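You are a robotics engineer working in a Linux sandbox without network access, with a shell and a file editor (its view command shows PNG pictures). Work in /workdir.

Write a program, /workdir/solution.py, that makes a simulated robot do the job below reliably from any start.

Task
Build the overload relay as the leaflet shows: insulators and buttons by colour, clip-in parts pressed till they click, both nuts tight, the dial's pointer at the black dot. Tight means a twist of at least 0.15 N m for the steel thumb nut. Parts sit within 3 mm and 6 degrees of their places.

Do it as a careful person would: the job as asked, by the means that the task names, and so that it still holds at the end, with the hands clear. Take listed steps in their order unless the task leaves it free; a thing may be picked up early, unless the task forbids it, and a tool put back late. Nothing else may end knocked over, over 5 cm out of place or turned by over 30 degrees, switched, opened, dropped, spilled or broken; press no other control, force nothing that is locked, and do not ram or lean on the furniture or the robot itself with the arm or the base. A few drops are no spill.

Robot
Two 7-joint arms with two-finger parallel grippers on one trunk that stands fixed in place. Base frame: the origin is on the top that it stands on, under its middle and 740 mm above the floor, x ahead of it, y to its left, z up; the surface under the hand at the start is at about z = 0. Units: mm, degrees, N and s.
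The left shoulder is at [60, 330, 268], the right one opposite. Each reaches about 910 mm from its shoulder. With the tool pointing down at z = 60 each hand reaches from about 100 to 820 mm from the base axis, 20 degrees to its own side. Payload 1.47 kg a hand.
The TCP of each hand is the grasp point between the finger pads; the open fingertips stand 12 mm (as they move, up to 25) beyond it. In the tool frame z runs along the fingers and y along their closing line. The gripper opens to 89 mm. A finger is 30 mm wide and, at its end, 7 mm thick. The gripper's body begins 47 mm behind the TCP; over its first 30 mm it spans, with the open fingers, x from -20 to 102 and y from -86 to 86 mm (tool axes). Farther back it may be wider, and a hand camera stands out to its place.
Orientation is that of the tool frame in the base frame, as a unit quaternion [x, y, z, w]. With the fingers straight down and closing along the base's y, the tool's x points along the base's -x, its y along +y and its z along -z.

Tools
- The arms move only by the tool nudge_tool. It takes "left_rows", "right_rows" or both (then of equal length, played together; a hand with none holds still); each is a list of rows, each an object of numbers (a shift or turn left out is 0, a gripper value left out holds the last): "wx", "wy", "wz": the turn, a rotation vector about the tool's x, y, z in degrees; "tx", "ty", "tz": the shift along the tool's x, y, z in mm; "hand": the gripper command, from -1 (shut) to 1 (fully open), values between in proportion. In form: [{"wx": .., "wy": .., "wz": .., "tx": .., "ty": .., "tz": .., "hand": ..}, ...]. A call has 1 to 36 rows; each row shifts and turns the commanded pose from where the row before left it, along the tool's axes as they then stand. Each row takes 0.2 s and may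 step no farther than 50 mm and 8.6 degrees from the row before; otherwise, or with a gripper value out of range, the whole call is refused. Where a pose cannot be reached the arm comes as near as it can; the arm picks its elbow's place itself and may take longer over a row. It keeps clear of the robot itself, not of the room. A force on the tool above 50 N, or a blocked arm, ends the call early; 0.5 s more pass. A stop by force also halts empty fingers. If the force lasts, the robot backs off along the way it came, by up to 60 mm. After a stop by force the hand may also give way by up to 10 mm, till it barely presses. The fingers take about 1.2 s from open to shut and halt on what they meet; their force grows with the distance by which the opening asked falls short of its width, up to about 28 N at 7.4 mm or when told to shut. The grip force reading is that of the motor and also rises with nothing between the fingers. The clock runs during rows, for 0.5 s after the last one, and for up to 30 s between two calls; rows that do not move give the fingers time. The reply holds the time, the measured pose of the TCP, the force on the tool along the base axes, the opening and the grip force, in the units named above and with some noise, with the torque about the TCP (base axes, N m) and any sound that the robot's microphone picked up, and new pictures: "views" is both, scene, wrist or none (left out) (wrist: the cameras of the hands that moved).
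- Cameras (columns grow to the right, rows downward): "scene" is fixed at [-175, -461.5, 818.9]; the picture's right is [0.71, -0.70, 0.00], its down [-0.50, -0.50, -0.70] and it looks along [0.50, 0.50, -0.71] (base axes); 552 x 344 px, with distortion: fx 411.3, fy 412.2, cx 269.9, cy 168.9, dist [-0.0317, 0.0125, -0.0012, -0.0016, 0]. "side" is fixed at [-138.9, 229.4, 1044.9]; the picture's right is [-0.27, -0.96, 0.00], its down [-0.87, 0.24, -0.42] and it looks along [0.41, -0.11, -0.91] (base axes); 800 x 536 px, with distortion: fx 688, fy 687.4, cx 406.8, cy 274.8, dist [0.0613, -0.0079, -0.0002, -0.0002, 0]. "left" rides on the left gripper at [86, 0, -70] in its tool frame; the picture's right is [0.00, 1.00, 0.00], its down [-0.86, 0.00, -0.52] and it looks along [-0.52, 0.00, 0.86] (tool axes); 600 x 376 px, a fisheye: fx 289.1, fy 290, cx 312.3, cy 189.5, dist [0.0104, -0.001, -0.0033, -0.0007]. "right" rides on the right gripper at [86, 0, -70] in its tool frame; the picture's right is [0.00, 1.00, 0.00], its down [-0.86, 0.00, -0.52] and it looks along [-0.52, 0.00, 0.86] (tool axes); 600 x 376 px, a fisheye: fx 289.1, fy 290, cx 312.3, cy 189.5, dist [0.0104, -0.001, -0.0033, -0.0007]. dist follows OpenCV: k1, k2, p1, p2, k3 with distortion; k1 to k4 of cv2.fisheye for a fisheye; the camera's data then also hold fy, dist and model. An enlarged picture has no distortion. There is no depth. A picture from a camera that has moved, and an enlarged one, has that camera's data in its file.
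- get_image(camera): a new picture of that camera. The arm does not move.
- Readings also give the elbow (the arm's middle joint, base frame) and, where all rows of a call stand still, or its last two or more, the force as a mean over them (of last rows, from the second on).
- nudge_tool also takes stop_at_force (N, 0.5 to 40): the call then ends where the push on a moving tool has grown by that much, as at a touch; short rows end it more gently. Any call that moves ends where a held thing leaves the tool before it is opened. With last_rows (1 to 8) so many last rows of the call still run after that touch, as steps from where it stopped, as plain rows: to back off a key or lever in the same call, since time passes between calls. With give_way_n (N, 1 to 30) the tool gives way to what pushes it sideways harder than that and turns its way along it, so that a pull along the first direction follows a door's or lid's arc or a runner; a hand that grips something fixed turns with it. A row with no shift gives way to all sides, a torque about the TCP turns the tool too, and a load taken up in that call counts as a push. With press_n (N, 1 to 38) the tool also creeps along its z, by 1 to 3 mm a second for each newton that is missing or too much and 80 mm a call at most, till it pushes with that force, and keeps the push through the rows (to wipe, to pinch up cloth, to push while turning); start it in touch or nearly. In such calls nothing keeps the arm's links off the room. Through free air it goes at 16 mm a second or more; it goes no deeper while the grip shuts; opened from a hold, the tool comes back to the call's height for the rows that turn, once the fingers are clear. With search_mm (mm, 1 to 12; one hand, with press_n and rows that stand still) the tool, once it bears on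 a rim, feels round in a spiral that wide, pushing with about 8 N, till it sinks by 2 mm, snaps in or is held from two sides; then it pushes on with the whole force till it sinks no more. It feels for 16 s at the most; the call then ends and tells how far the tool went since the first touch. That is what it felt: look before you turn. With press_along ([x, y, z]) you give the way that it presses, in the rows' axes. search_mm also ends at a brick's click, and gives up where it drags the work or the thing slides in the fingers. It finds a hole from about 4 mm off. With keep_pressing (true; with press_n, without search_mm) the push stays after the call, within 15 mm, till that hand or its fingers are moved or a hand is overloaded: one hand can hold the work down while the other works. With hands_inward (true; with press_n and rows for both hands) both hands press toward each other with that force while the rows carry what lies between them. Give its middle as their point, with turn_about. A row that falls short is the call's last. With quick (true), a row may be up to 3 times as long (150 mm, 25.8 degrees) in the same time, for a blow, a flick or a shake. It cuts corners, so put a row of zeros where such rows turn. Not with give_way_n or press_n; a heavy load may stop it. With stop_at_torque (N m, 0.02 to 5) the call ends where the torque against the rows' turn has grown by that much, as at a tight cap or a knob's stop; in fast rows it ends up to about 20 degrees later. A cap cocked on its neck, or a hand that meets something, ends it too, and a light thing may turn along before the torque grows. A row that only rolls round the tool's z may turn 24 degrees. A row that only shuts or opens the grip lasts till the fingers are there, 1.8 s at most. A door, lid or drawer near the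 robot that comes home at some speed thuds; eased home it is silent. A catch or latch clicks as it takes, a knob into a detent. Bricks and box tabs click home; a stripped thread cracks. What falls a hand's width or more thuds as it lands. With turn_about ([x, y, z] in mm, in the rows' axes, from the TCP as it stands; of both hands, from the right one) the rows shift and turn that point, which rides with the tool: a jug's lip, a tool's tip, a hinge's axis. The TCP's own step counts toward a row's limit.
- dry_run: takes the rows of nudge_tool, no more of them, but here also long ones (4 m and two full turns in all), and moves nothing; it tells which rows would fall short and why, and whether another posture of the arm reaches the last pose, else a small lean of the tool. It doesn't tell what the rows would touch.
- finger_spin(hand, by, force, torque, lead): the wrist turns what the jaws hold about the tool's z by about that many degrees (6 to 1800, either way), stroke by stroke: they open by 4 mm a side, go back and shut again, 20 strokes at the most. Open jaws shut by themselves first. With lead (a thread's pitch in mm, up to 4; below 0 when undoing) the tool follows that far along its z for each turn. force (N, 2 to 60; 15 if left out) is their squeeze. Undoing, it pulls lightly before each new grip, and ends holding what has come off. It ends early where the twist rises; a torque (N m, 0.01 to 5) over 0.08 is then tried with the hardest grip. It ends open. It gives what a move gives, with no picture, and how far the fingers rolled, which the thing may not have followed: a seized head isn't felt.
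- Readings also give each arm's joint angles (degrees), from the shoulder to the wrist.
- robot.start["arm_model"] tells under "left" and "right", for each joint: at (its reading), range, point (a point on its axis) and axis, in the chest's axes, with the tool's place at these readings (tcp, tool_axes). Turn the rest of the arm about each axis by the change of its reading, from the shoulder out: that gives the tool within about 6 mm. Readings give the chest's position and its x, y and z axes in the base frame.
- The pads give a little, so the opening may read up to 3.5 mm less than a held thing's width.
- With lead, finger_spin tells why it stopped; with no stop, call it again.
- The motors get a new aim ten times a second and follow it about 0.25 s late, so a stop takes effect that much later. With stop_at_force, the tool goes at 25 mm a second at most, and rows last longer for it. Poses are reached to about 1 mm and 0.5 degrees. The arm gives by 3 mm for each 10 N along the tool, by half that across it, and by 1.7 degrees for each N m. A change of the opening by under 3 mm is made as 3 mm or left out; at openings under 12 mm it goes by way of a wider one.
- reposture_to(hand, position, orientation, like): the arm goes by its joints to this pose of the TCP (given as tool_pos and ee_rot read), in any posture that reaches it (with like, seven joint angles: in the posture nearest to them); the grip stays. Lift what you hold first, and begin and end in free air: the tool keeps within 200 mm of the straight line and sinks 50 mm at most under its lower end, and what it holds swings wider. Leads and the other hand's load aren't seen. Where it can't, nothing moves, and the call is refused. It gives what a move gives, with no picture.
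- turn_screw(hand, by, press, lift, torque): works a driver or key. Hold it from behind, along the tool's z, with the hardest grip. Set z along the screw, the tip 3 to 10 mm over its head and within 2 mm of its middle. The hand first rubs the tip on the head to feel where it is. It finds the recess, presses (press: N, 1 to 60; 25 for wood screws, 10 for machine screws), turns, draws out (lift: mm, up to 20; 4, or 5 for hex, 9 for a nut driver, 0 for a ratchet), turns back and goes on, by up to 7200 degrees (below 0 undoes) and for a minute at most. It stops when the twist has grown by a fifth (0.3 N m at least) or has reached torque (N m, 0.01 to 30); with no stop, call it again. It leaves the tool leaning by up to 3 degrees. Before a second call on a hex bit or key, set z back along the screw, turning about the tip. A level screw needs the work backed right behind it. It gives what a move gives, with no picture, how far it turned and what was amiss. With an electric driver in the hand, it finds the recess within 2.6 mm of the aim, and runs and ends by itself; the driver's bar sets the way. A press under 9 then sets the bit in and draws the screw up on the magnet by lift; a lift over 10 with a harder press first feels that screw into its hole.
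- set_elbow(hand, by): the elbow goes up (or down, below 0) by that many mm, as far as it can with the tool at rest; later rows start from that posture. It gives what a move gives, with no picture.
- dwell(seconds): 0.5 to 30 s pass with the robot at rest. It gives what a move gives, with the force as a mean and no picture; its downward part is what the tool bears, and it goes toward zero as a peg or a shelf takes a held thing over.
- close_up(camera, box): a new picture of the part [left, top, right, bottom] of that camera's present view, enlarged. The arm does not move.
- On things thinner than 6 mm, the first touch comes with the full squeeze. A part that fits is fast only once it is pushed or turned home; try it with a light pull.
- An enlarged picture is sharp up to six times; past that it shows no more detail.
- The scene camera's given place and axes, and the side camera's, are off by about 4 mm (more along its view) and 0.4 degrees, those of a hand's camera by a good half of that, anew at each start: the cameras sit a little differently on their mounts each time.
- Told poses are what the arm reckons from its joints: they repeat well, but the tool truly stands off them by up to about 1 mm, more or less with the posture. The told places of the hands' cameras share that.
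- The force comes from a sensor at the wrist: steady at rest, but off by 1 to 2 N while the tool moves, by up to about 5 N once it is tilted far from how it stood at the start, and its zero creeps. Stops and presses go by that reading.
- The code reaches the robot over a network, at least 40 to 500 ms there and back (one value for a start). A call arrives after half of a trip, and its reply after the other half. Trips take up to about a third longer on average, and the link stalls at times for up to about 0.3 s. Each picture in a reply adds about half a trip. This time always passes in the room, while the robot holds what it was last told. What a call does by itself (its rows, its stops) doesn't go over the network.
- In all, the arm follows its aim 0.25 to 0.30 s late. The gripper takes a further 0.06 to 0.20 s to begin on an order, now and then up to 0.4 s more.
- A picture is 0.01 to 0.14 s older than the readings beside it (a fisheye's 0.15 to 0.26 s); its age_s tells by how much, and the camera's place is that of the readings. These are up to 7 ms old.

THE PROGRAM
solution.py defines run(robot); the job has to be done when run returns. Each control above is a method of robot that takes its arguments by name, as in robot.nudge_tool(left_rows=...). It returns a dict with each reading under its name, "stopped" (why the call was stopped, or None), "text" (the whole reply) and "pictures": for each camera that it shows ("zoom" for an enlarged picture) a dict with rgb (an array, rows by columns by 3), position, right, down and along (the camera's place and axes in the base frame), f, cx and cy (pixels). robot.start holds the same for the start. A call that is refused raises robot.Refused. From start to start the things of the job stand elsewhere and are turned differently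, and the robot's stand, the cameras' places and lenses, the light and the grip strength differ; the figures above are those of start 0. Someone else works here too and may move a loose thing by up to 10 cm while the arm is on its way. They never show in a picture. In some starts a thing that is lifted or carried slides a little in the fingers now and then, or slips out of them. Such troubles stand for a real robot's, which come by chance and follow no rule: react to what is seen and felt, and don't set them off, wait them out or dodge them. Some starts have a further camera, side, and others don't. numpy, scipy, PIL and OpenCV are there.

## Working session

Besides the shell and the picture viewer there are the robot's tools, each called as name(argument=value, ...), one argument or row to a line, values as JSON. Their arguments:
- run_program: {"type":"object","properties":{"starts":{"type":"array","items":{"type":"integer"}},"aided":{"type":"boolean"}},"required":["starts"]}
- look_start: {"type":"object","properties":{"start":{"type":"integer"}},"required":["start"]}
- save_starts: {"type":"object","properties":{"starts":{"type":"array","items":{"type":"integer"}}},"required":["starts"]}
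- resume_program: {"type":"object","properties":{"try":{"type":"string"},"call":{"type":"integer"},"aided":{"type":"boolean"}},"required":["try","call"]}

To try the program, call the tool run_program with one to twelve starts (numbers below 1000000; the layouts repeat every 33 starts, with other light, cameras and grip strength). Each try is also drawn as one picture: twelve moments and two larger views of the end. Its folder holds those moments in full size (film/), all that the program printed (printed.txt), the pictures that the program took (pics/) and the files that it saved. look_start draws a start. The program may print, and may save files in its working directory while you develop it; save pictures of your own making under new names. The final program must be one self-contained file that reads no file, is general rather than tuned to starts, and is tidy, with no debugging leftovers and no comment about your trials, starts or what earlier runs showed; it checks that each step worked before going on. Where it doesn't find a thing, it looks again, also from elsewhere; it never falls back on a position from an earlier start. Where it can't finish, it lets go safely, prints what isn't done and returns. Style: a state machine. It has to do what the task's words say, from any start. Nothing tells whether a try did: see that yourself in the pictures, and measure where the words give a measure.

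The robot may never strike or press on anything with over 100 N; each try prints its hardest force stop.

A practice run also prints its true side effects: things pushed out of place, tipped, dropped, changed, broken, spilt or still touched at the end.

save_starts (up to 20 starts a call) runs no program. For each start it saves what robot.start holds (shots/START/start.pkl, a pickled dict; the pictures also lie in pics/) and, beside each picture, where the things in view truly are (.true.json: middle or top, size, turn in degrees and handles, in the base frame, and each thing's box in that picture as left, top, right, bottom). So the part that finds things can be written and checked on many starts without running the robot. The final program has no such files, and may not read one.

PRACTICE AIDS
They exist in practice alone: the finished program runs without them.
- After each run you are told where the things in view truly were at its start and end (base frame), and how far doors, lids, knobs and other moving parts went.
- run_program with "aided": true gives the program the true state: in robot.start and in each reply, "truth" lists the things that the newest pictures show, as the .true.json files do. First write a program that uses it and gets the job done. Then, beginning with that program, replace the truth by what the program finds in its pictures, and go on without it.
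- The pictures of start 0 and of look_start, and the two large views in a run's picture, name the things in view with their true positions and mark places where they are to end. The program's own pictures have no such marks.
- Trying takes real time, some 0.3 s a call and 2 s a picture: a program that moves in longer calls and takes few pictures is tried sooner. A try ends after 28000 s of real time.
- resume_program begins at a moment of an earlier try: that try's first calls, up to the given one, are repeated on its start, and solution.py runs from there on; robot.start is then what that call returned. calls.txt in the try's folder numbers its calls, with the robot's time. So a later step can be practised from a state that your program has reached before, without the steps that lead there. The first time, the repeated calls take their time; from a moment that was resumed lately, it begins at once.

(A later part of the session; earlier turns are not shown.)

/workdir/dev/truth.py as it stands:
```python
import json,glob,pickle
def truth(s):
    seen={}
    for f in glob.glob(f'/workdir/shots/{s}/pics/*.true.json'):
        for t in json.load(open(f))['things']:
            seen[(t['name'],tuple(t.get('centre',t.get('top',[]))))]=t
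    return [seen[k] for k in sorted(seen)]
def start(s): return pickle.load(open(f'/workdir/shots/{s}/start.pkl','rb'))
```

View /workdir/runs/003_start1/pics/000_side.png

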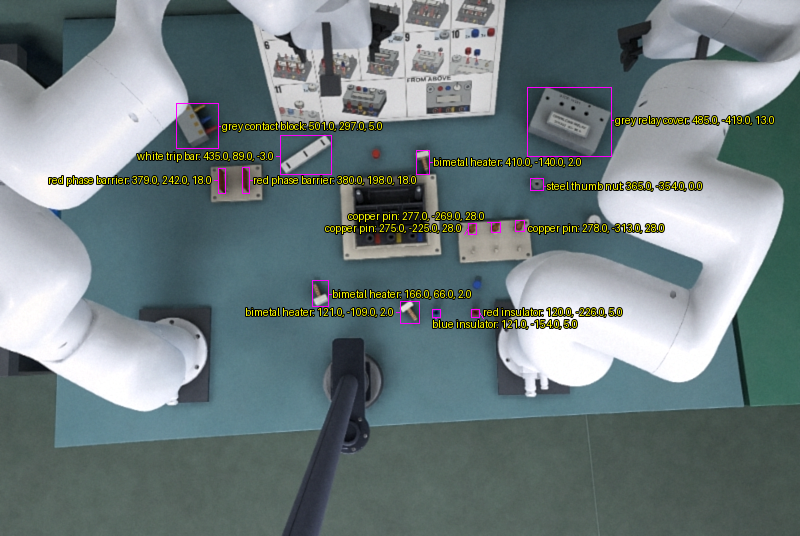

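```bash
cd /workdir/dev; python3 -c "
from truth import *
import numpy as np
for s in range(40):
    st=start(s); T=truth(s)
    pins=[t for t in T if t['name']=='copper pin']
    bars=[t for t in T if 'barrier' in t['name']]
    c=np.array([t['centre'] for t in T])
    print(s, st['left_tool_pos'],st['right_tool_pos'], list(st['pictures']), len(T), 'pins',np.mean([p['centre'] for p in pins],0).round(), pins[0]['yaw'],'bar',np.mean([p['centre'] for p in bars],0).round(), 'x',c[:,0].min(),c[:,0].max(),'y',c[:,1].min(),c[:,1].max())
print(set(t['name'] for s in range(40) for t in truth(s)))
print(set((t['name'],t['tilt'],tuple(t['size'])) for s in range(40) for t in truth(s)))
"
```

```text
0 [416.5, 202.1, 298.7] [458.8, -210.0, 278.7] ['scene', 'right', 'left', 'side'] 16 pins [255. -67.  35.] -89.0 bar [367. 420.  25.] x 39.0 410.0 y -320.0 539.0
1 [462.7, -11.0, 345.3] [460.9, -476.1, 299.7] ['scene', 'right', 'left', 'side'] 16 pins [ 277. -269.   28.] -88.0 bar [380. 220.  18.] x 120.0 501.0 y -475.0 297.0
2 [498.2, -26.0, 262.0] [382.1, -514.4, 301.6] ['scene', 'right', 'left', 'side'] 16 pins [ 313. -292.   25.] -87.0 bar [406. 199.  15.] x 151.0 491.0 y -480.0 221.0
3 [462.6, -11.2, 263.0] [68.0, -730.3, 303.0] ['scene', 'right', 'left', 'side'] 16 pins [ 214. -359.   30.] -86.0 bar [304. 132.  20.] x 61.0 379.0 y -514.0 154.0
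4 [463.3, -6.0, 244.2] [356.6, -408.5, 348.6] ['scene', 'right', 'left', 'side'] 16 pins [ 175. -186.   30.] -96.0 bar [342. 285.  20.] x 18.0 482.0 y -475.0 307.0
5 [385.3, 70.5, 282.9] [450.7, -376.6, 282.3] ['scene', 'right', 'left', 'side'] 16 pins [ 295. -164.   32.] -83.0 bar [356. 332.  22.] x 145.0 483.0 y -354.0 353.0
6 [519.1, -31.1, 273.8] [392.1, -507.2, 323.5] ['scene', 'right', 'left', 'side'] 16 pins [ 283. -265.   28.] -85.0 bar [361. 229.  18.] x 30.0 457.0 y -341.0 251.0
7 [386.9, 58.8, 270.9] [348.9, -304.6, 343.0] ['scene', 'right', 'left', 'side'] 16 pins [ 286. -182.   31.] -91.0 bar [416. 301.  21.] x 116.0 509.0 y -352.0 323.0
8 [488.3, -67.0, 227.6] [67.9, -730.6, 252.8] ['scene', 'right', 'left', 'side'] 16 pins [ 278. -413.   34.] -84.0 bar [348.  81.  24.] x 34.0 382.0 y -613.0 186.0
9 [441.7, 138.1, 276.6] [523.2, -310.1, 251.9] ['scene', 'right', 'left', 'side'] 16 pins [ 304. -138.   26.] -86.0 bar [388. 355.  16.] x 143.0 467.0 y -307.0 444.0
10 [447.6, 303.5, 270.1] [374.3, -114.8, 298.5] ['scene', 'right', 'left', 'side'] 16 pins [275. -33.  31.] -86.0 bar [357. 460.  21.] x 56.0 444.0 y -252.0 482.0
11 [514.7, 6.3, 287.7] [440.5, -488.8, 294.3] ['scene', 'right', 'left', 'side'] 16 pins [ 202. -216.   34.] -93.0 bar [344. 264.  24.] x 37.0 429.0 y -444.0 399.0
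12 [357.2, 160.0, 325.2] [364.1, -144.1, 329.6] ['scene', 'right', 'left', 'side'] 16 pins [264. -74.  34.] -95.0 bar [424. 399.  24.] x 49.0 534.0 y -282.0 479.0
13 [415.4, 204.1, 279.1] [380.5, -94.8, 307.3] ['scene', 'right', 'left', 'side'] 16 pins [285. -76.  27.] -86.0 bar [368. 417.  17.] x 72.0 424.0 y -252.0 439.0
14 [403.9, 226.1, 317.9] [384.0, -75.5, 326.4] ['scene', 'right', 'left', 'side'] 16 pins [267. -24.  31.] -96.0 bar [436. 446.  21.] x 74.0 617.0 y -184.0 468.0
15 [460.9, 39.7, 267.9] [410.3, -322.0, 334.1] ['scene', 'right', 'left', 'side'] 16 pins [ 233. -201.   30.] -83.0 bar [296. 294.  20.] x 28.0 432.0 y -388.0 373.0
16 [463.0, -7.8, 268.8] [372.4, -521.2, 349.4] ['scene', 'right', 'left', 'side'] 16 pins [ 261. -296.   31.] -95.0 bar [420. 177.  21.] x 120.0 470.0 y -406.0 199.0
17 [457.1, -68.1, 241.8] [417.8, -465.1, 299.4] ['scene', 'right', 'left', 'side'] 16 pins [ 311. -223.   28.] -84.0 bar [376. 273.  18.] x 146.0 449.0 y -382.0 418.0
18 [386.4, -63.3, 345.9] [409.4, -493.0, 318.7] ['scene', 'right', 'left', 'side'] 16 pins [ 282. -256.   31.] -83.0 bar [346. 240.  21.] x 134.0 395.0 y -502.0 262.0
19 [382.2, 85.2, 332.6] [358.0, -292.3, 339.6] ['scene', 'right', 'left', 'side'] 16 pins [ 285. -198.   27.] -89.0 bar [396. 289.  17.] x 131.0 462.0 y -340.0 311.0
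20 [461.9, 29.2, 272.5] [250.9, -681.7, 283.7] ['scene', 'right', 'left', 'side'] 16 pins [ 281. -243.   27.] -84.0 bar [352. 252.  17.] x 35.0 378.0 y -459.0 274.0
21 [419.0, 195.7, 247.7] [471.5, -251.3, 247.2] ['scene', 'right', 'left', 'side'] 16 pins [ 253. -117.   25.] -94.0 bar [410. 358.  15.] x 32.0 529.0 y -294.0 493.0
22 [453.2, 92.5, 258.4] [357.8, -293.1, 350.3] ['scene', 'right', 'left', 'side'] 16 pins [ 288. -157.   26.] -88.0 bar [394. 332.  16.] x 102.0 534.0 y -321.0 354.0
23 [492.6, -35.9, 308.0] [432.4, -472.7, 255.5] ['scene', 'right', 'left', 'side'] 16 pins [ 367. -306.   32.] -49.0 bar [143. 140.  22.] x -64.0 491.0 y -510.0 157.0
24 [388.9, -46.4, 315.8] [436.3, -485.7, 295.2] ['scene', 'right', 'left', 'side'] 16 pins [ 262. -271.   31.] -94.0 bar [418. 204.  21.] x 137.0 424.0 y -517.0 268.0
25 [451.2, 105.2, 258.6] [412.0, -265.8, 301.8] ['scene', 'right', 'left', 'side'] 16 pins [ 258. -196.   32.] -96.0 bar [432. 273.  22.] x 99.0 582.0 y -371.0 296.0
26 [385.6, 70.3, 290.9] [447.2, -310.1, 260.2] ['scene', 'right', 'left', 'side'] 16 pins [ 276. -202.   34.] -90.0 bar [399. 283.  24.] x 91.0 404.0 y -367.0 372.0
27 [507.6, 66.2, 276.0] [363.5, -285.9, 326.6] ['scene', 'right', 'left', 'side'] 16 pins [ 286. -159.   29.] -84.0 bar [352. 336.  19.] x 114.0 488.0 y -295.0 377.0
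28 [462.1, -29.9, 298.9] [392.1, -348.8, 298.6] ['scene', 'right', 'left', 'side'] 16 pins [ 227. -241.   31.] -97.0 bar [402. 227.  21.] x 73.0 405.0 y -447.0 291.0
29 [452.6, 98.3, 266.1] [458.5, -361.3, 282.3] ['scene', 'right', 'left', 'side'] 16 pins [ 284. -157.   32.] -84.0 bar [350. 338.  22.] x 111.0 430.0 y -441.0 360.0
30 [387.2, -53.8, 318.4] [391.5, -525.6, 357.4] ['scene', 'right', 'left', 'side'] 16 pins [ 245. -204.   33.] -92.0 bar [386. 275.  23.] x 121.0 425.0 y -369.0 389.0
31 [376.9, 104.8, 326.5] [481.7, -330.1, 269.1] ['scene', 'right', 'left', 'side'] 16 pins [ 278. -160.   26.] -86.0 bar [364. 333.  16.] x 84.0 425.0 y -411.0 373.0
32 [383.5, 76.5, 304.9] [378.9, -266.0, 309.5] ['scene', 'right', 'left', 'side'] 16 pins [ 226. -214.   26.] -90.0 bar [342. 272.  16.] x 116.0 388.0 y -499.0 357.0
33 [433.4, 261.8, 331.0] [426.6, -179.8, 256.7] ['scene', 'right', 'left', 'side'] 16 pins [255. -67.  34.] -89.0 bar [367. 420.  24.] x 39.0 410.0 y -320.0 539.0
34 [461.5, 26.8, 289.9] [354.7, -297.2, 342.5] ['scene', 'right', 'left', 'side'] 16 pins [ 277. -269.   29.] -88.0 bar [380. 220.  19.] x 120.0 501.0 y -475.0 297.0
35 [459.9, -51.1, 227.5] [378.1, -466.5, 321.0] ['scene', 'right', 'left', 'side'] 16 pins [ 313. -292.   34.] -87.0 bar [406. 199.  24.] x 151.0 491.0 y -480.0 221.0
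36 [460.5, -38.8, 249.0] [68.6, -730.3, 282.6] ['scene', 'right', 'left', 'side'] 16 pins [ 214. -359.   31.] -86.0 bar [304. 132.  21.] x 61.0 379.0 y -514.0 154.0
37 [462.2, -19.9, 341.3] [414.1, -399.2, 311.6] ['scene', 'right', 'left', 'side'] 16 pins [ 175. -186.   26.] -96.0 bar [342. 285.  16.] x 18.0 482.0 y -475.0 307.0
38 [384.7, 74.2, 292.8] [395.4, -330.1, 309.5] ['scene', 'right', 'left', 'side'] 16 pins [ 295. -164.   32.] -83.0 bar [356. 332.  22.] x 145.0 483.0 y -354.0 353.0
39 [462.4, -13.5, 251.1] [339.3, -379.8, 350.5] ['scene', 'right', 'left', 'side'] 16 pins [ 283. -265.   30.] -85.0 bar [361. 229.  20.] x 30.0 457.0 y -341.0 251.0
{'red phase barrier', 'white trip bar', 'yellow insulator', 'copper pin', 'steel thumb nut', 'bimetal heater', 'blue insulator', 'grey relay cover', 'red insulator', 'grey contact block'}
{('red phase barrier', 0, (3.0, 40.0, 34.0)), ('blue insulator', 0, (13.0, 12.0, 24.0)), ('red insulator', 0, (13.0, 12.0, 24.0)), ('white trip bar', 0, (104.0, 20.0, 8.0)), ('yellow insulator', 90, (13.0, 12.0, 24.0)), ('red insulator', 90, (13.0, 12.0, 24.0)), ('blue insulator', 90, (13.0, 12.0, 24.0)), ('steel thumb nut', 0, (22.0, 21.0, 12.0)), ('yellow insulator', 0, (13.0, 12.0, 24.0)), ('grey relay cover', 0, (132.0, 84.0, 39.0)), ('bimetal heater', 95, (24.0, 20.0, 44.0)), ('copper pin', 0, (13.0, 13.0, 54.0)), ('grey contact block', 90, (76.0, 24.0, 59.0))}
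```

```bash
cd /workdir; cat > dev/base.py <<'E'
import numpy as np, cv2, pickle
from scipy.spatial.transform import Rotation as Rot

def unit(v):
    v=np.asarray(v,float); return v/np.linalg.norm(v)
def rz(d): return Rot.from_euler('z',d,degrees=True).as_matrix()
def rax(a,d): return Rot.from_rotvec(unit(a)*np.radians(d)).as_matrix()
DOWN=np.diag([-1.,1,-1])
def down(yaw=0,pitch=0): return rz(yaw)@DOWN@rax([0,1,0],pitch)
CAM=np.array([86.,0,-70]); CAMDIR=unit([-0.517,0,0.856])
class Bot:
    def __init__(s,robot):
        s.r=robot; s.last=robot.start; s.n=0
    def pose(s,h):
        return np.array(s.last[h+'_tool_pos']),Rot.from_quat(s.last[h+'_ee_rot']).as_matrix()
    def rows(s,h,p,R=None,step=45,astep=8,frm=None):
        p0,R0=frm or s.pose(h)
        if R is None: R=R0
        p=np.array(p,float)
        w=Rot.from_matrix(R0.T@R).as_rotvec()
        n=max(1,int(np.ceil(max(np.linalg.norm(p-p0)/step,np.degrees(np.linalg.norm(w))/astep))))
        out=[]
        for i in range(n):
            Ri=R0@Rot.from_rotvec(w*i/n).as_matrix()
            t=Ri.T@(p-p0)/n; ww=np.degrees(w)/n
            out.append(dict(zip(['tx','ty','tz','wx','wy','wz'],map(float,[*t,*ww]))))
        return out
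    def call(s,name,**k):
        r=getattr(s.r,name)(**k)
        if 'left_tool_pos' in r: s.last=r
        return r
    def play(s,h,rows,**k):
        for i in range(0,len(rows),36):
            r=s.call('nudge_tool',**{h+'_rows':rows[i:i+36]},**k)
            if r['stopped']: print('STOP',r['stopped']); break
        return r
    def move(s,h,p,R=None,step=45,hand=None,**k):
        rows=s.rows(h,p,R,step)
        if hand is not None: rows[0]['hand']=hand
        r=s.play(h,rows,**k)
        q,Q=s.pose(h)
        print('move',h,np.round(p,1),'err',np.round(q-p,1),'' if R is None else round(np.degrees(Rot.from_matrix(Q.T@R).magnitude()),2),'F',r[h+'_force'],'t',r['time_s'],'q',r[h+'_joint angles'])
        return r
    def view(s,h,target,dist,R):
        p=np.array(target)-R@(CAM+CAMDIR*dist)
        return s.move(h,p,R)
    def keep(s,pic,name):
        pic=dict(pic); pic['state']={k:v for k,v in s.last.items() if k not in('pictures','text')}
        pickle.dump(pic,open(name+'.pkl','wb')); return pic
    def snap(s,cam,name):
        return s.keep(s.call('get_image',camera=cam)['pictures'][cam],name)
    def zoom(s,cam,box,name):
        r=s.call('close_up',camera=cam,box=[int(b) for b in box])
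        return s.keep(r['pictures']['zoom'],name)
E
cat > dev/e1.py <<'E'
def run(robot):
    b=Bot(robot)
    print(robot.start.get('truth'))
    r=b.move('left',[300,500,330],down(0))
    print(r['text'])
    r=robot.close_up(camera='side',box=[140,10,440,260]); print(r['text']); print({k:v for k,v in r['pictures']['zoom'].items() if k!='rgb'},r['pictures']['zoom']['rgb'].shape, list(r))
    b.zoom('side',[150,70,290,190],'a')
    b.zoom('side',[270,30,420,150],'b')
    b.zoom('side',[165,140,315,260],'c')
    b.zoom('side',[290,100,440,220],'d')
    b.zoom('side',[325,240,475,365],'e')
    b.view('left',[280,130,20],230,down(0,20))
    b.snap('left','f')
    b.zoom('left',[180,80,450,300],'g')
E
cat dev/base.py dev/e1.py > solution.py
```

```text
(no output)
```

run_program(
  starts=[0],
  aided=true,
)

```text
start 0: the program ran to its end; ended at 9 s after 10 calls; force stops 0; side effects: none; picture: runs/004_start0/film.png
truly, at the start (base frame, mm): red insulator middle [181.0, -68.0, 12.0], turned 142.0 degrees; yellow insulator middle [147.0, -49.0, 12.0], turned -48.0 degrees; blue insulator middle [323.0, -12.0, 12.0], turned 18.0 degrees; red phase barrier middle [367.0, 442.0, 25.0], turned -89.0 degrees; red phase barrier middle [367.0, 398.0, 25.0], turned -89.0 degrees; white trip bar middle [319.0, 539.0, 4.0], turned 6.0 degrees; grey relay cover middle [404.0, -129.0, 19.0], turned 154.0 degrees; bimetal heater middle [290.0, 274.0, 9.0], turned 59.0 degrees; copper pin middle [254.0, -23.0, 35.0], turned -89.0 degrees; bimetal heater middle [410.0, 287.0, 9.0], turned -23.0 degrees; copper pin middle [255.0, -67.0, 35.0], turned -89.0 degrees; bimetal heater middle [155.0, 17.0, 9.0], turned 109.0 degrees; copper pin middle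 [255.0, -111.0, 35.0], turned -89.0 degrees; grey contact block middle [39.0, 185.0, 12.0], turned -87.0 degrees; steel thumb nut middle [118.0, -157.0, 6.0], turned -76.0 degrees; steel thumb nut middle [211.0, -320.0, 6.0], turned -147.0 degrees
truly, at the end (base frame, mm): red insulator middle [181.0, -68.0, 12.0], turned 142.0 degrees; yellow insulator middle [147.0, -49.0, 12.0], turned -48.0 degrees; blue insulator middle [323.0, -12.0, 12.0], turned 18.0 degrees; red phase barrier middle [367.0, 442.0, 25.0], turned -89.0 degrees; red phase barrier middle [367.0, 398.0, 25.0], turned -89.0 degrees; white trip bar middle [319.0, 539.0, 4.0], turned 6.0 degrees; grey relay cover middle [404.0, -129.0, 19.0], turned 154.0 degrees; bimetal heater middle [290.0, 274.0, 9.0], turned 59.0 degrees; copper pin middle [254.0, -23.0, 35.0], turned -89.0 degrees; bimetal heater middle [410.0, 287.0, 9.0], turned -23.0 degrees; copper pin middle [255.0, -67.0, 35.0], turned -89.0 degrees; bimetal heater middle [155.0, 17.0, 9.0], turned 109.0 degrees; copper pin middle [255.0, -111.0, 35.0], turned -89.0 degrees; grey contact block middle [39.0, 185.0, 12.0], turned -87.0 degrees; steel thumb nut middle [118.0, -157.0, 6.0], turned -76.0 degrees; steel thumb nut middle [211.0, -320.0, 6.0], turned -147.0 degrees
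', 'centre': [254.0, -23.0, 35.0], 'size': [13.0, 13.0, 54.0], 'yaw': -89.0, 'tilt': 0, 'foot_top_z': [8.0, 62.0]}, {'name': 'bimetal heater', 'centre': [410.0, 287.0, 9.0], 'size': [24.0, 20.0, 44.0], 'yaw': -23.0, 'tilt': 95, 'foot_top_z': [-3.0, 20.0]}, {'name': 'copper pin', 'centre': [255.0, -67.0, 35.0], 'size': [13.0, 13.0, 54.0], 'yaw': -89.0, 'tilt': 0, 'foot_top_z': [8.0, 62.0]}, {'name': 'bimetal heater', 'centre': [155.0, 17.0, 9.0], 'size': [24.0, 20.0, 44.0], 'yaw': 109.0, 'tilt': 95, 'foot_top_z': [-3.0, 20.0]}, {'name': 'copper pin', 'centre': [255.0, -111.0, 35.0], 'size': [13.0, 13.0, 54.0], 'yaw': -89.0, 'tilt': 0, 'foot_top_z': [8.0, 62.0]}, {'name': 'grey contact block', 'centre': [39.0, 185.0, 12.0], 'size': [76.0, 24.0, 59.0], 'yaw': -87.0, 'tilt': 90, 'foot_top_z': [0.0, 24.0]}, {'name': 'steel thumb nut', 'centre': [118.0, -157.0, 6.0], 'size': [22.0, 21.0, 12.0], 'yaw': -76.0, 'tilt': 0, 'foot_top_z': [0.0, 12.0]}, {'name': 'steel thumb nut', 'centre': [211.0, -320.0, 6.0], 'size': [22.0, 21.0, 12.0], 'yaw': -147.0, 'tilt': 0, 'foot_top_z': [0.0, 12.0]}]
move left [300 500 330] err [-0.9 -0.6  0. ] 0.2 F [0.0, -0.3, -0.2] t 2.5 q [48.3, -68.0, -42.2, 127.8, -40.9, 108.1, -165.6]
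time_s: 2.5
left_tool_pos: [299.1, 499.4, 330.0]
left_ee_rot: [-0.001, 1.0, -0.001, 0.001]
left_force: [0.0, -0.3, -0.2]
left_torque: [0.05, -0.01, 0.0]
left_finger_gap: 88.8
left_finger_force: 0.1
left_joint angles: [48.3, -68.0, -42.2, 127.8, -40.9, 108.1, -165.6]
left_elbow: [-85.1, 545.0, 413.8]
right_tool_pos: [458.8, -209.9, 278.7]
right_ee_rot: [-0.001, 1.0, 0.0, 0.0]
right_force: [0.0, 0.0, 0.1]
right_torque: [-0.01, 0.0, 0.0]
right_finger_gap: 88.8
right_finger_force: 0.1
right_joint angles: [94.7, -33.4, -63.1, 119.4, -30.1, 78.9, -137.7]
right_elbow: [118.1, -467.0, 525.9]
left joints allow a turn about the tool's z of: [50.0, -360.0]
chest position: [0.2, -0.0, 268.1]
chest axes: [[1.0, 0.0001, 0.0], [-0.0001, 1.0, 0.0], [0.0, 0.0, 1.0]]
2.17 times; it has an f, cx and cy of its own
{'position': array([-138.9,  229.4, 1044.9]), 'right': array([-0.2681, -0.9634,  0.    ]), 'down': array([-0.8727,  0.2428, -0.4237]), 'along': array([ 0.4082, -0.1136, -0.9058]), 'f': 1491.6, 'cx': 650.5, 'cy': 569.2, 'age_s': 0.107} (538, 800, 3) ['stopped', 'text', '2.17 times; it has an f, cx and cy of its own', 'truth', 'pictures']
move left [292.5 130.  150.5] err [-1.   0.4 -1.2] 0.62 F [1.1, 0.0, -1.1] t 7.8 q [87.6, -19.9, -52.2, 142.2, -3.9, 66.5, -138.8]
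```

```bash
cd /workdir; ls -R runs/004_start0; cat runs/004_start0/calls.txt | cut -c1-200
```

```text
runs/004_start0:
a.pkl
b.pkl
c.pkl
calls.txt
d.pkl
e.pkl
f.pkl
film
film.png
g.pkl
pics
printed.txt
solution.py

runs/004_start0/film:
00_0s.png
01_0s.png
02_0s.png
03_8s.png
04_8s.png
05_8s.png
06_8s.png
07_8s.png
08_8s.png
09_9s.png
10_9s.png
11_9s.png

runs/004_start0/pics:
000_left.json
000_left.png
000_right.json
000_right.png
000_scene.json
000_scene.png
000_side.json
000_side.png
002_zoom.json
002_zoom.png
003_zoom.json
003_zoom.png
004_zoom.json
004_zoom.png
005_zoom.json
005_zoom.png
006_zoom.json
006_zoom.png
007_zoom.json
007_zoom.png
010_left.json
010_left.png
011_zoom.json
011_zoom.png
1 2.5 s nudge_tool
2 2.8 s close_up
3 3.2 s close_up
4 3.6 s close_up
5 4.0 s close_up
6 4.5 s close_up
7 4.9 s close_up
8 7.8 s nudge_tool
9 8.1 s get_image
10 8.5 s close_up
```

View /workdir/runs/004_start0/pics/002_zoom.png

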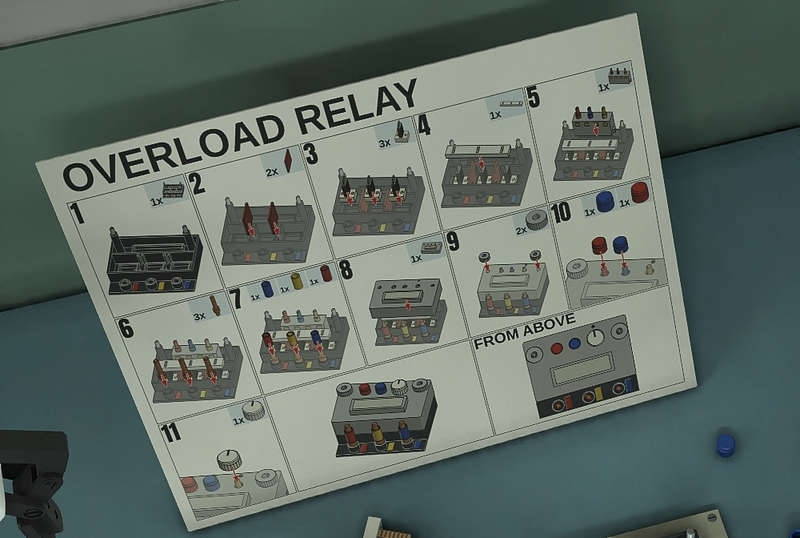

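View /workdir/runs/004_start0/pics/003_zoom.png

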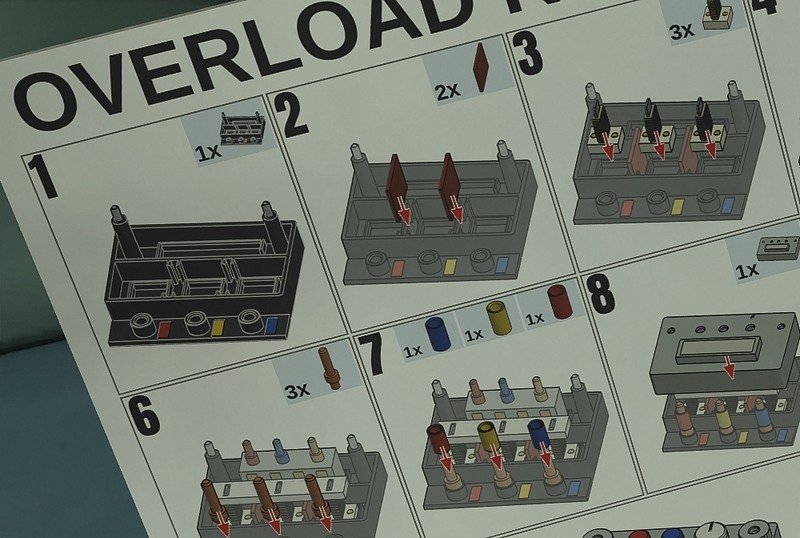

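View /workdir/runs/004_start0/pics/004_zoom.png

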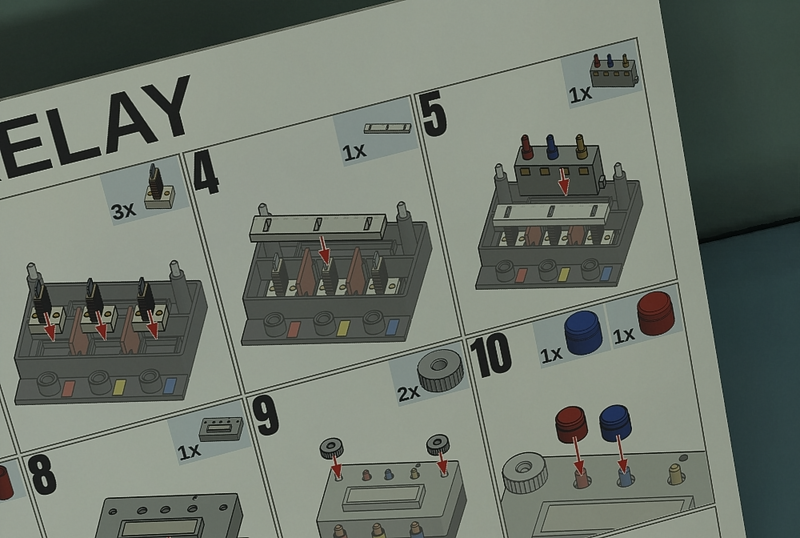

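View /workdir/runs/004_start0/pics/005_zoom.png

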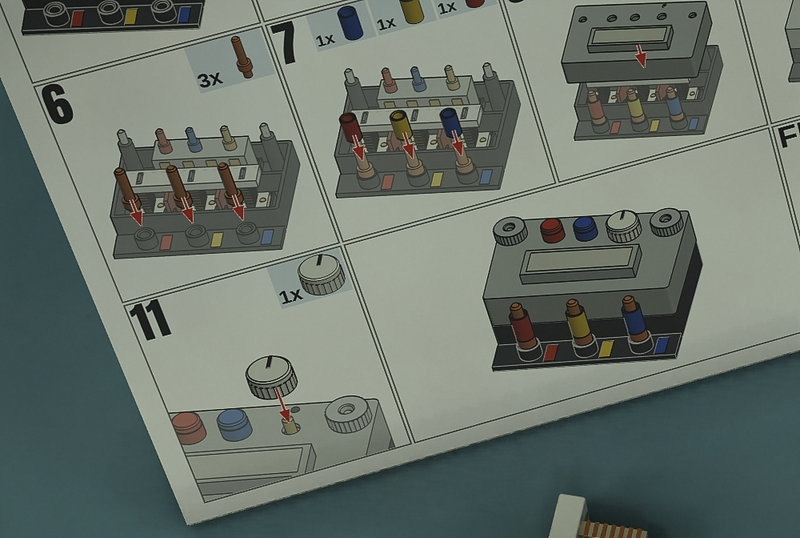

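View /workdir/runs/004_start0/pics/006_zoom.png

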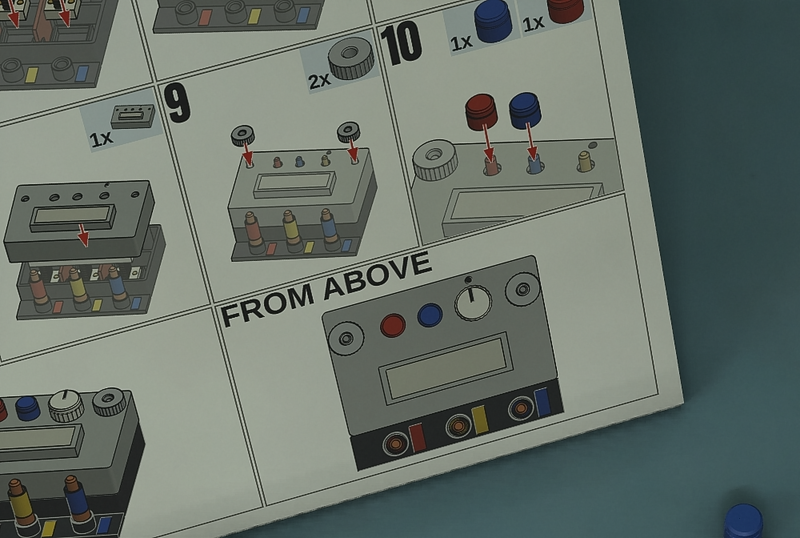

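View /workdir/runs/004_start0/pics/007_zoom.png

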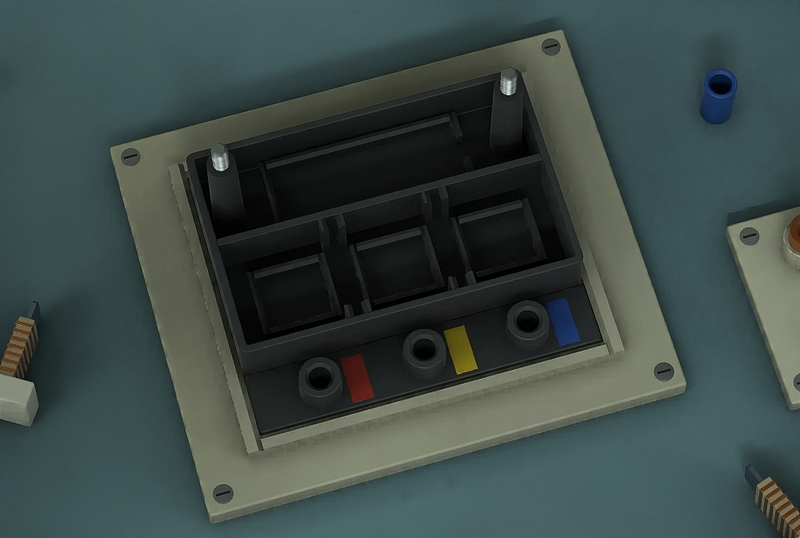

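View /workdir/runs/004_start0/pics/011_zoom.png

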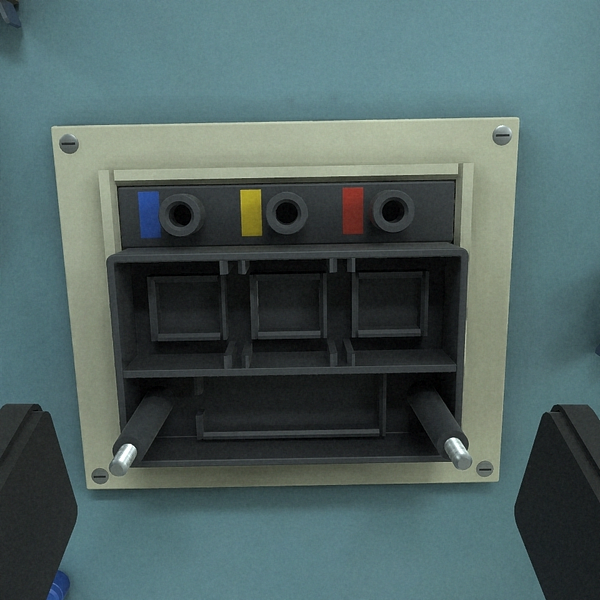

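```bash
cd /workdir
cat >> dev/base.py <<'E'
    def zoom_at(s,h,target,size,name):
        p,R=s.pose(h)
        c=p+R@CAM; al=R@CAMDIR; ri=R[:,1]; dn=np.cross(al,ri)
        d=np.array(target)-c; v=np.array([d@ri,d@dn,d@al]); th=np.arctan2(np.hypot(*v[:2]),v[2])
        P=s.r.start['pictures'][h]
        uv=v[:2]/max(1e-9,np.hypot(*v[:2]))*th*P['f']+[P['cx'],P['cy']]
        r=size/2/np.linalg.norm(d)*P['f']
        return s.zoom(h,[max(0,uv[0]-r),max(0,uv[1]-r),min(600,uv[0]+r),min(376,uv[1]+r)],name)
    def zoom_fixed(s,cam,target,size,name):
        P=s.r.start['pictures'][cam]
        d=np.array(target)-P['position']; v=np.array([d@P['right'],d@P['down'],d@P['along']])
        uv=v[:2]/v[2]*P['f']+[P['cx'],P['cy']]; r=size/2/v[2]*P['f']; H,W=P['rgb'].shape[:2]
        return s.zoom(cam,[max(0,uv[0]-r),max(0,uv[1]-r),min(W,uv[0]+r),min(H,uv[1]+r)],name)
E
cat > dev/e2.py <<'E'
def run(robot):
    b=Bot(robot)
    def shoot(h,name,T,size,views):
        for i,(yaw,pitch,d) in enumerate(views):
            b.view(h,T,d,down(yaw,pitch))
            b.call('dwell',seconds=0.5)
            z=b.zoom_at(h,T,size,f'{name}_{h}{i}')
            print(name,i,z['f'],z['cx'],z['cy'],z['rgb'].shape,b.last[h+'_tool_pos'])
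    F=[283,128,20]
    b.move('right',[400,-350,300],down(0))
    shoot('left','fix',F,200,[(0,30,230),(0,0,230),(0,-20,260),(45,10,230),(90,30,220),(90,0,230),(90,-20,260),(135,10,230),(180,30,230),(180,0,240),(90,10,300),(-30,10,230)])
    shoot('left','heatA',[290,274,9],60,[(0,30,180),(0,-10,180),(60,-10,180),(60,30,180),(150,-10,180),(150,30,180),(220,0,180),(100,0,200)])
    shoot('left','barr',[367,420,25],110,[(0,30,200),(0,-10,200),(45,-10,200),(90,-10,200),(90,30,200),(180,0,200)])
    shoot('left','bar',[319,539,4],115,[(180,0,220),(90,30,200),(90,-10,200),(0,30,200),(0,-10,200)])
    b.move('left',[400,450,300],down(0))
    shoot('right','fix',F,200,[(0,30,230),(0,0,230),(45,10,230),(90,30,220),(90,0,230),(90,-20,260),(135,10,230),(180,30,230),(90,10,300),(-30,10,230)])
    shoot('right','pins',[240,-67,30],140,[(0,30,230),(0,-15,230),(90,-15,260),(90,30,230),(180,0,230),(90,0,260)])
    shoot('right','pin',[255,-67,35],65,[(20,-25,230),(0,0,200),(160,-15,230),(90,0,230)])
    shoot('right','cover',[404,-129,20],150,[(64,30,220),(64,-15,220),(154,-15,220),(244,0,220),(154,30,220),(20,0,220)])
    shoot('right','nut',[211,-320,6],40,[(0,30,180),(90,-15,180),(180,-15,180)])
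    shoot('right','ins',[323,-12,12],40,[(90,30,200),(150,0,210)])
    b.snap('right','w')
    b.zoom_fixed('side',b.pose('right')[0]+[0,0,80],300,'g1')
    b.zoom_fixed('scene',b.pose('right')[0]+[0,0,80],300,'g2')
    b.move('right',[400,-350,300],down(90))
    b.zoom('side',[560,230,700,330],'h')
E
cat dev/base.py dev/e2.py > solution.py
cat > dev/tools.py <<'E'
import pickle,glob,cv2,numpy as np
def load(p): return pickle.load(open(p,'rb'))
def sheet(ims,out,cols=3,size=None,labels=None):
    ims=[np.ascontiguousarray(i) for i in ims]
    if size: ims=[cv2.resize(i,(size,int(size*i.shape[0]/i.shape[1])),interpolation=cv2.INTER_AREA) for i in ims]
    h=max(i.shape[0] for i in ims); w=max(i.shape[1] for i in ims)
    rows=(len(ims)+cols-1)//cols
    S=np.zeros((rows*h,cols*w,3),np.uint8)
    for k,i in enumerate(ims):
        i=i.copy()
        if labels: cv2.putText(i,str(labels[k]),(3,14),0,0.45,(255,255,0),1,cv2.LINE_AA)
        S[k//cols*h:k//cols*h+i.shape[0],k%cols*w:k%cols*w+i.shape[1]]=i
    cv2.imwrite(out,S[...,::-1])
E
```

```text
(no output)
```

run_program(
  starts=[0],
  aided=true,
)

```text
start 0: the program ran to its end; ended at 256 s after 193 calls; force stops 0; side effects: none; picture: runs/005_start0/film.png
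truly, at the start (base frame, mm): red insulator middle [181.0, -68.0, 12.0], turned 142.0 degrees; yellow insulator middle [147.0, -49.0, 12.0], turned -48.0 degrees; blue insulator middle [323.0, -12.0, 12.0], turned 18.0 degrees; red phase barrier middle [367.0, 442.0, 25.0], turned -89.0 degrees; red phase barrier middle [367.0, 398.0, 25.0], turned -89.0 degrees; white trip bar middle [319.0, 539.0, 4.0], turned 6.0 degrees; grey relay cover middle [404.0, -129.0, 19.0], turned 154.0 degrees; bimetal heater middle [290.0, 274.0, 9.0], turned 59.0 degrees; copper pin middle [254.0, -23.0, 35.0], turned -89.0 degrees; bimetal heater middle [410.0, 287.0, 9.0], turned -23.0 degrees; copper pin middle [255.0, -67.0, 35.0], turned -89.0 degrees; bimetal heater middle [155.0, 17.0, 9.0], turned 109.0 degrees; copper pin middle [255.0, -111.0, 35.0], turned -89.0 degrees; grey contact block middle [39.0, 185.0, 12.0], turned -87.0 degrees; steel thumb nut middle [118.0, -157.0, 6.0], turned -76.0 degrees; steel thumb nut middle [211.0, -320.0, 6.0], turned -147.0 degrees
truly, at the end (base frame, mm): red insulator middle [181.0, -68.0, 12.0], turned 142.0 degrees; yellow insulator middle [147.0, -49.0, 12.0], turned -48.0 degrees; blue insulator middle [323.0, -12.0, 12.0], turned 18.0 degrees; red phase barrier middle [367.0, 442.0, 25.0], turned -89.0 degrees; red phase barrier middle [367.0, 398.0, 25.0], turned -89.0 degrees; white trip bar middle [319.0, 539.0, 4.0], turned 6.0 degrees; grey relay cover middle [404.0, -129.0, 19.0], turned 154.0 degrees; bimetal heater middle [290.0, 274.0, 9.0], turned 59.0 degrees; copper pin middle [254.0, -23.0, 35.0], turned -89.0 degrees; bimetal heater middle [410.0, 287.0, 9.0], turned -23.0 degrees; copper pin middle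 [255.0, -67.0, 35.0], turned -89.0 degrees; bimetal heater middle [155.0, 17.0, 9.0], turned 109.0 degrees; copper pin middle [255.0, -111.0, 35.0], turned -89.0 degrees; grey contact block middle [39.0, 185.0, 12.0], turned -87.0 degrees; steel thumb nut middle [118.0, -157.0, 6.0], turned -76.0 degrees; steel thumb nut middle [211.0, -320.0, 6.0], turned -147.0 degrees
16 F [0.3, -0.1, 0.3] t 210.3 q [-38.7, 101.0, 120.2, 147.4, -69.9, 115.1, -159.7]
pin 3 2095.1 298.4 303.1 (600, 600, 3) [255.7, -100.4, 161.7]
move right [419.4 -97.4 136.3] err [-0.3 -0.1  0.6] 0.38 F [-0.7, 0.0, 0.7] t 213.7 q [-18.6, 83.4, 101.7, 99.1, -70.0, 128.9, -157.2]
cover 0 816.9 300.8 299.8 (600, 600, 3) [418.9, -97.5, 136.8]
move right [ 378.8 -180.6  127.1] err [ 1.1  1.1 -1. ] 0.22 F [0.4, -0.5, 0.0] t 218.2 q [-74.4, 105.9, 108.3, 151.5, -84.9, 98.1, -168.4]
cover 1 806.6 297.6 303.2 (600, 600, 3) [379.8, -179.5, 126.1]
move right [ 455.6 -154.2  127.1] err [-70.5 -23.   -0.2] 82.97 F [0.2, -0.4, 0.1] t 221.9 q [-68.4, 117.7, 111.6, 149.1, -88.7, 109.7, -175.4]
cover 2 790.9 312.2 315.9 (600, 600, 3) [385.1, -177.1, 126.9]
move right [ 416.2 -104.1  138.3] err [-31.9 -71.9 -10.3] 173.02 F [0.3, -0.6, 0.1] t 224.5 q [-68.2, 117.6, 111.8, 149.2, -88.5, 109.7, -175.2]
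cover 3 789.5 315.5 322.4 (600, 600, 3) [384.4, -176.0, 128.0]
move right [ 372.4 -113.6  136.3] err [ 11.3 -60.5  -7.8] 91.1 F [0.2, -0.5, 0.4] t 227.3 q [-66.8, 117.6, 112.4, 148.7, -88.4, 110.8, -175.5]
cover 4 789.5 321.9 322.4 (600, 600, 3) [383.7, -174.2, 128.5]
move right [ 377.9 -138.5  138.3] err [ 0.4 -0.1 -0.5] 0.54 F [0.1, 0.0, 0.3] t 231.3 q [-53.2, 90.6, 110.2, 137.5, -75.3, 104.1, -113.6]
cover 5 808.5 297.4 301.4 (600, 600, 3) [378.1, -138.6, 137.5]
move right [ 246.9 -320.    82.3] err [1.2 0.  0.4] 0.36 F [0.1, -0.2, 1.7] t 235.7 q [-94.0, 96.3, 99.6, 150.0, -57.3, 115.2, -115.5]
nut 0 2238.2 309.8 319.8 (600, 600, 3) [248.0, -320.0, 82.8]
move right [ 211.  -348.6   85.4] err [17.4 13.9 -1.7] 45.6 F [0.2, -0.1, 0.9] t 239.9 q [-114.4, 112.8, 106.8, 167.8, -67.1, 120.3, -170.9]
nut 1 2238.2 180.3 275.8 (600, 600, 3) [228.5, -334.8, 83.7]
move right [ 239.6 -320.    85.4] err [-10.7 -13.   -0.6] 123.33 F [0.0, -0.1, 0.8] t 243.6 q [-111.3, 117.9, 107.0, 167.2, -67.9, 125.2, -175.5]
nut 2 2238.2 203.8 283.8 (600, 600, 3) [228.9, -333.0, 84.8]
move right [323.   23.5 108.3] err [-0.6  0.1 -0.1] 0.54 F [-0.6, 0.1, 0.2] t 247.9 q [2.2, 75.6, 91.9, 99.7, -68.1, 118.8, -166.2]
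ins 0 2238.2 325.8 303.3 (600, 600, 3) [322.0, 23.6, 108.1]
move right [342.5 -23.3 121.8] err [-15.5  35.7 -10.8] 51.09 F [-0.4, 0.0, -0.2] t 251.0 q [-0.8, 98.1, 109.8, 108.5, -86.5, 134.3, -175.4]
ins 1 2238.2 254.8 288.3 (600, 600, 3) [326.8, 12.6, 111.0]
move right [ 400 -350  300] err [-30.9 149.3 -78.7] 11.05 F [0.0, 0.2, 0.3] t 255.9 q [-24.2, 115.0, 143.5, 128.6, -75.1, 156.0, -175.3]
```

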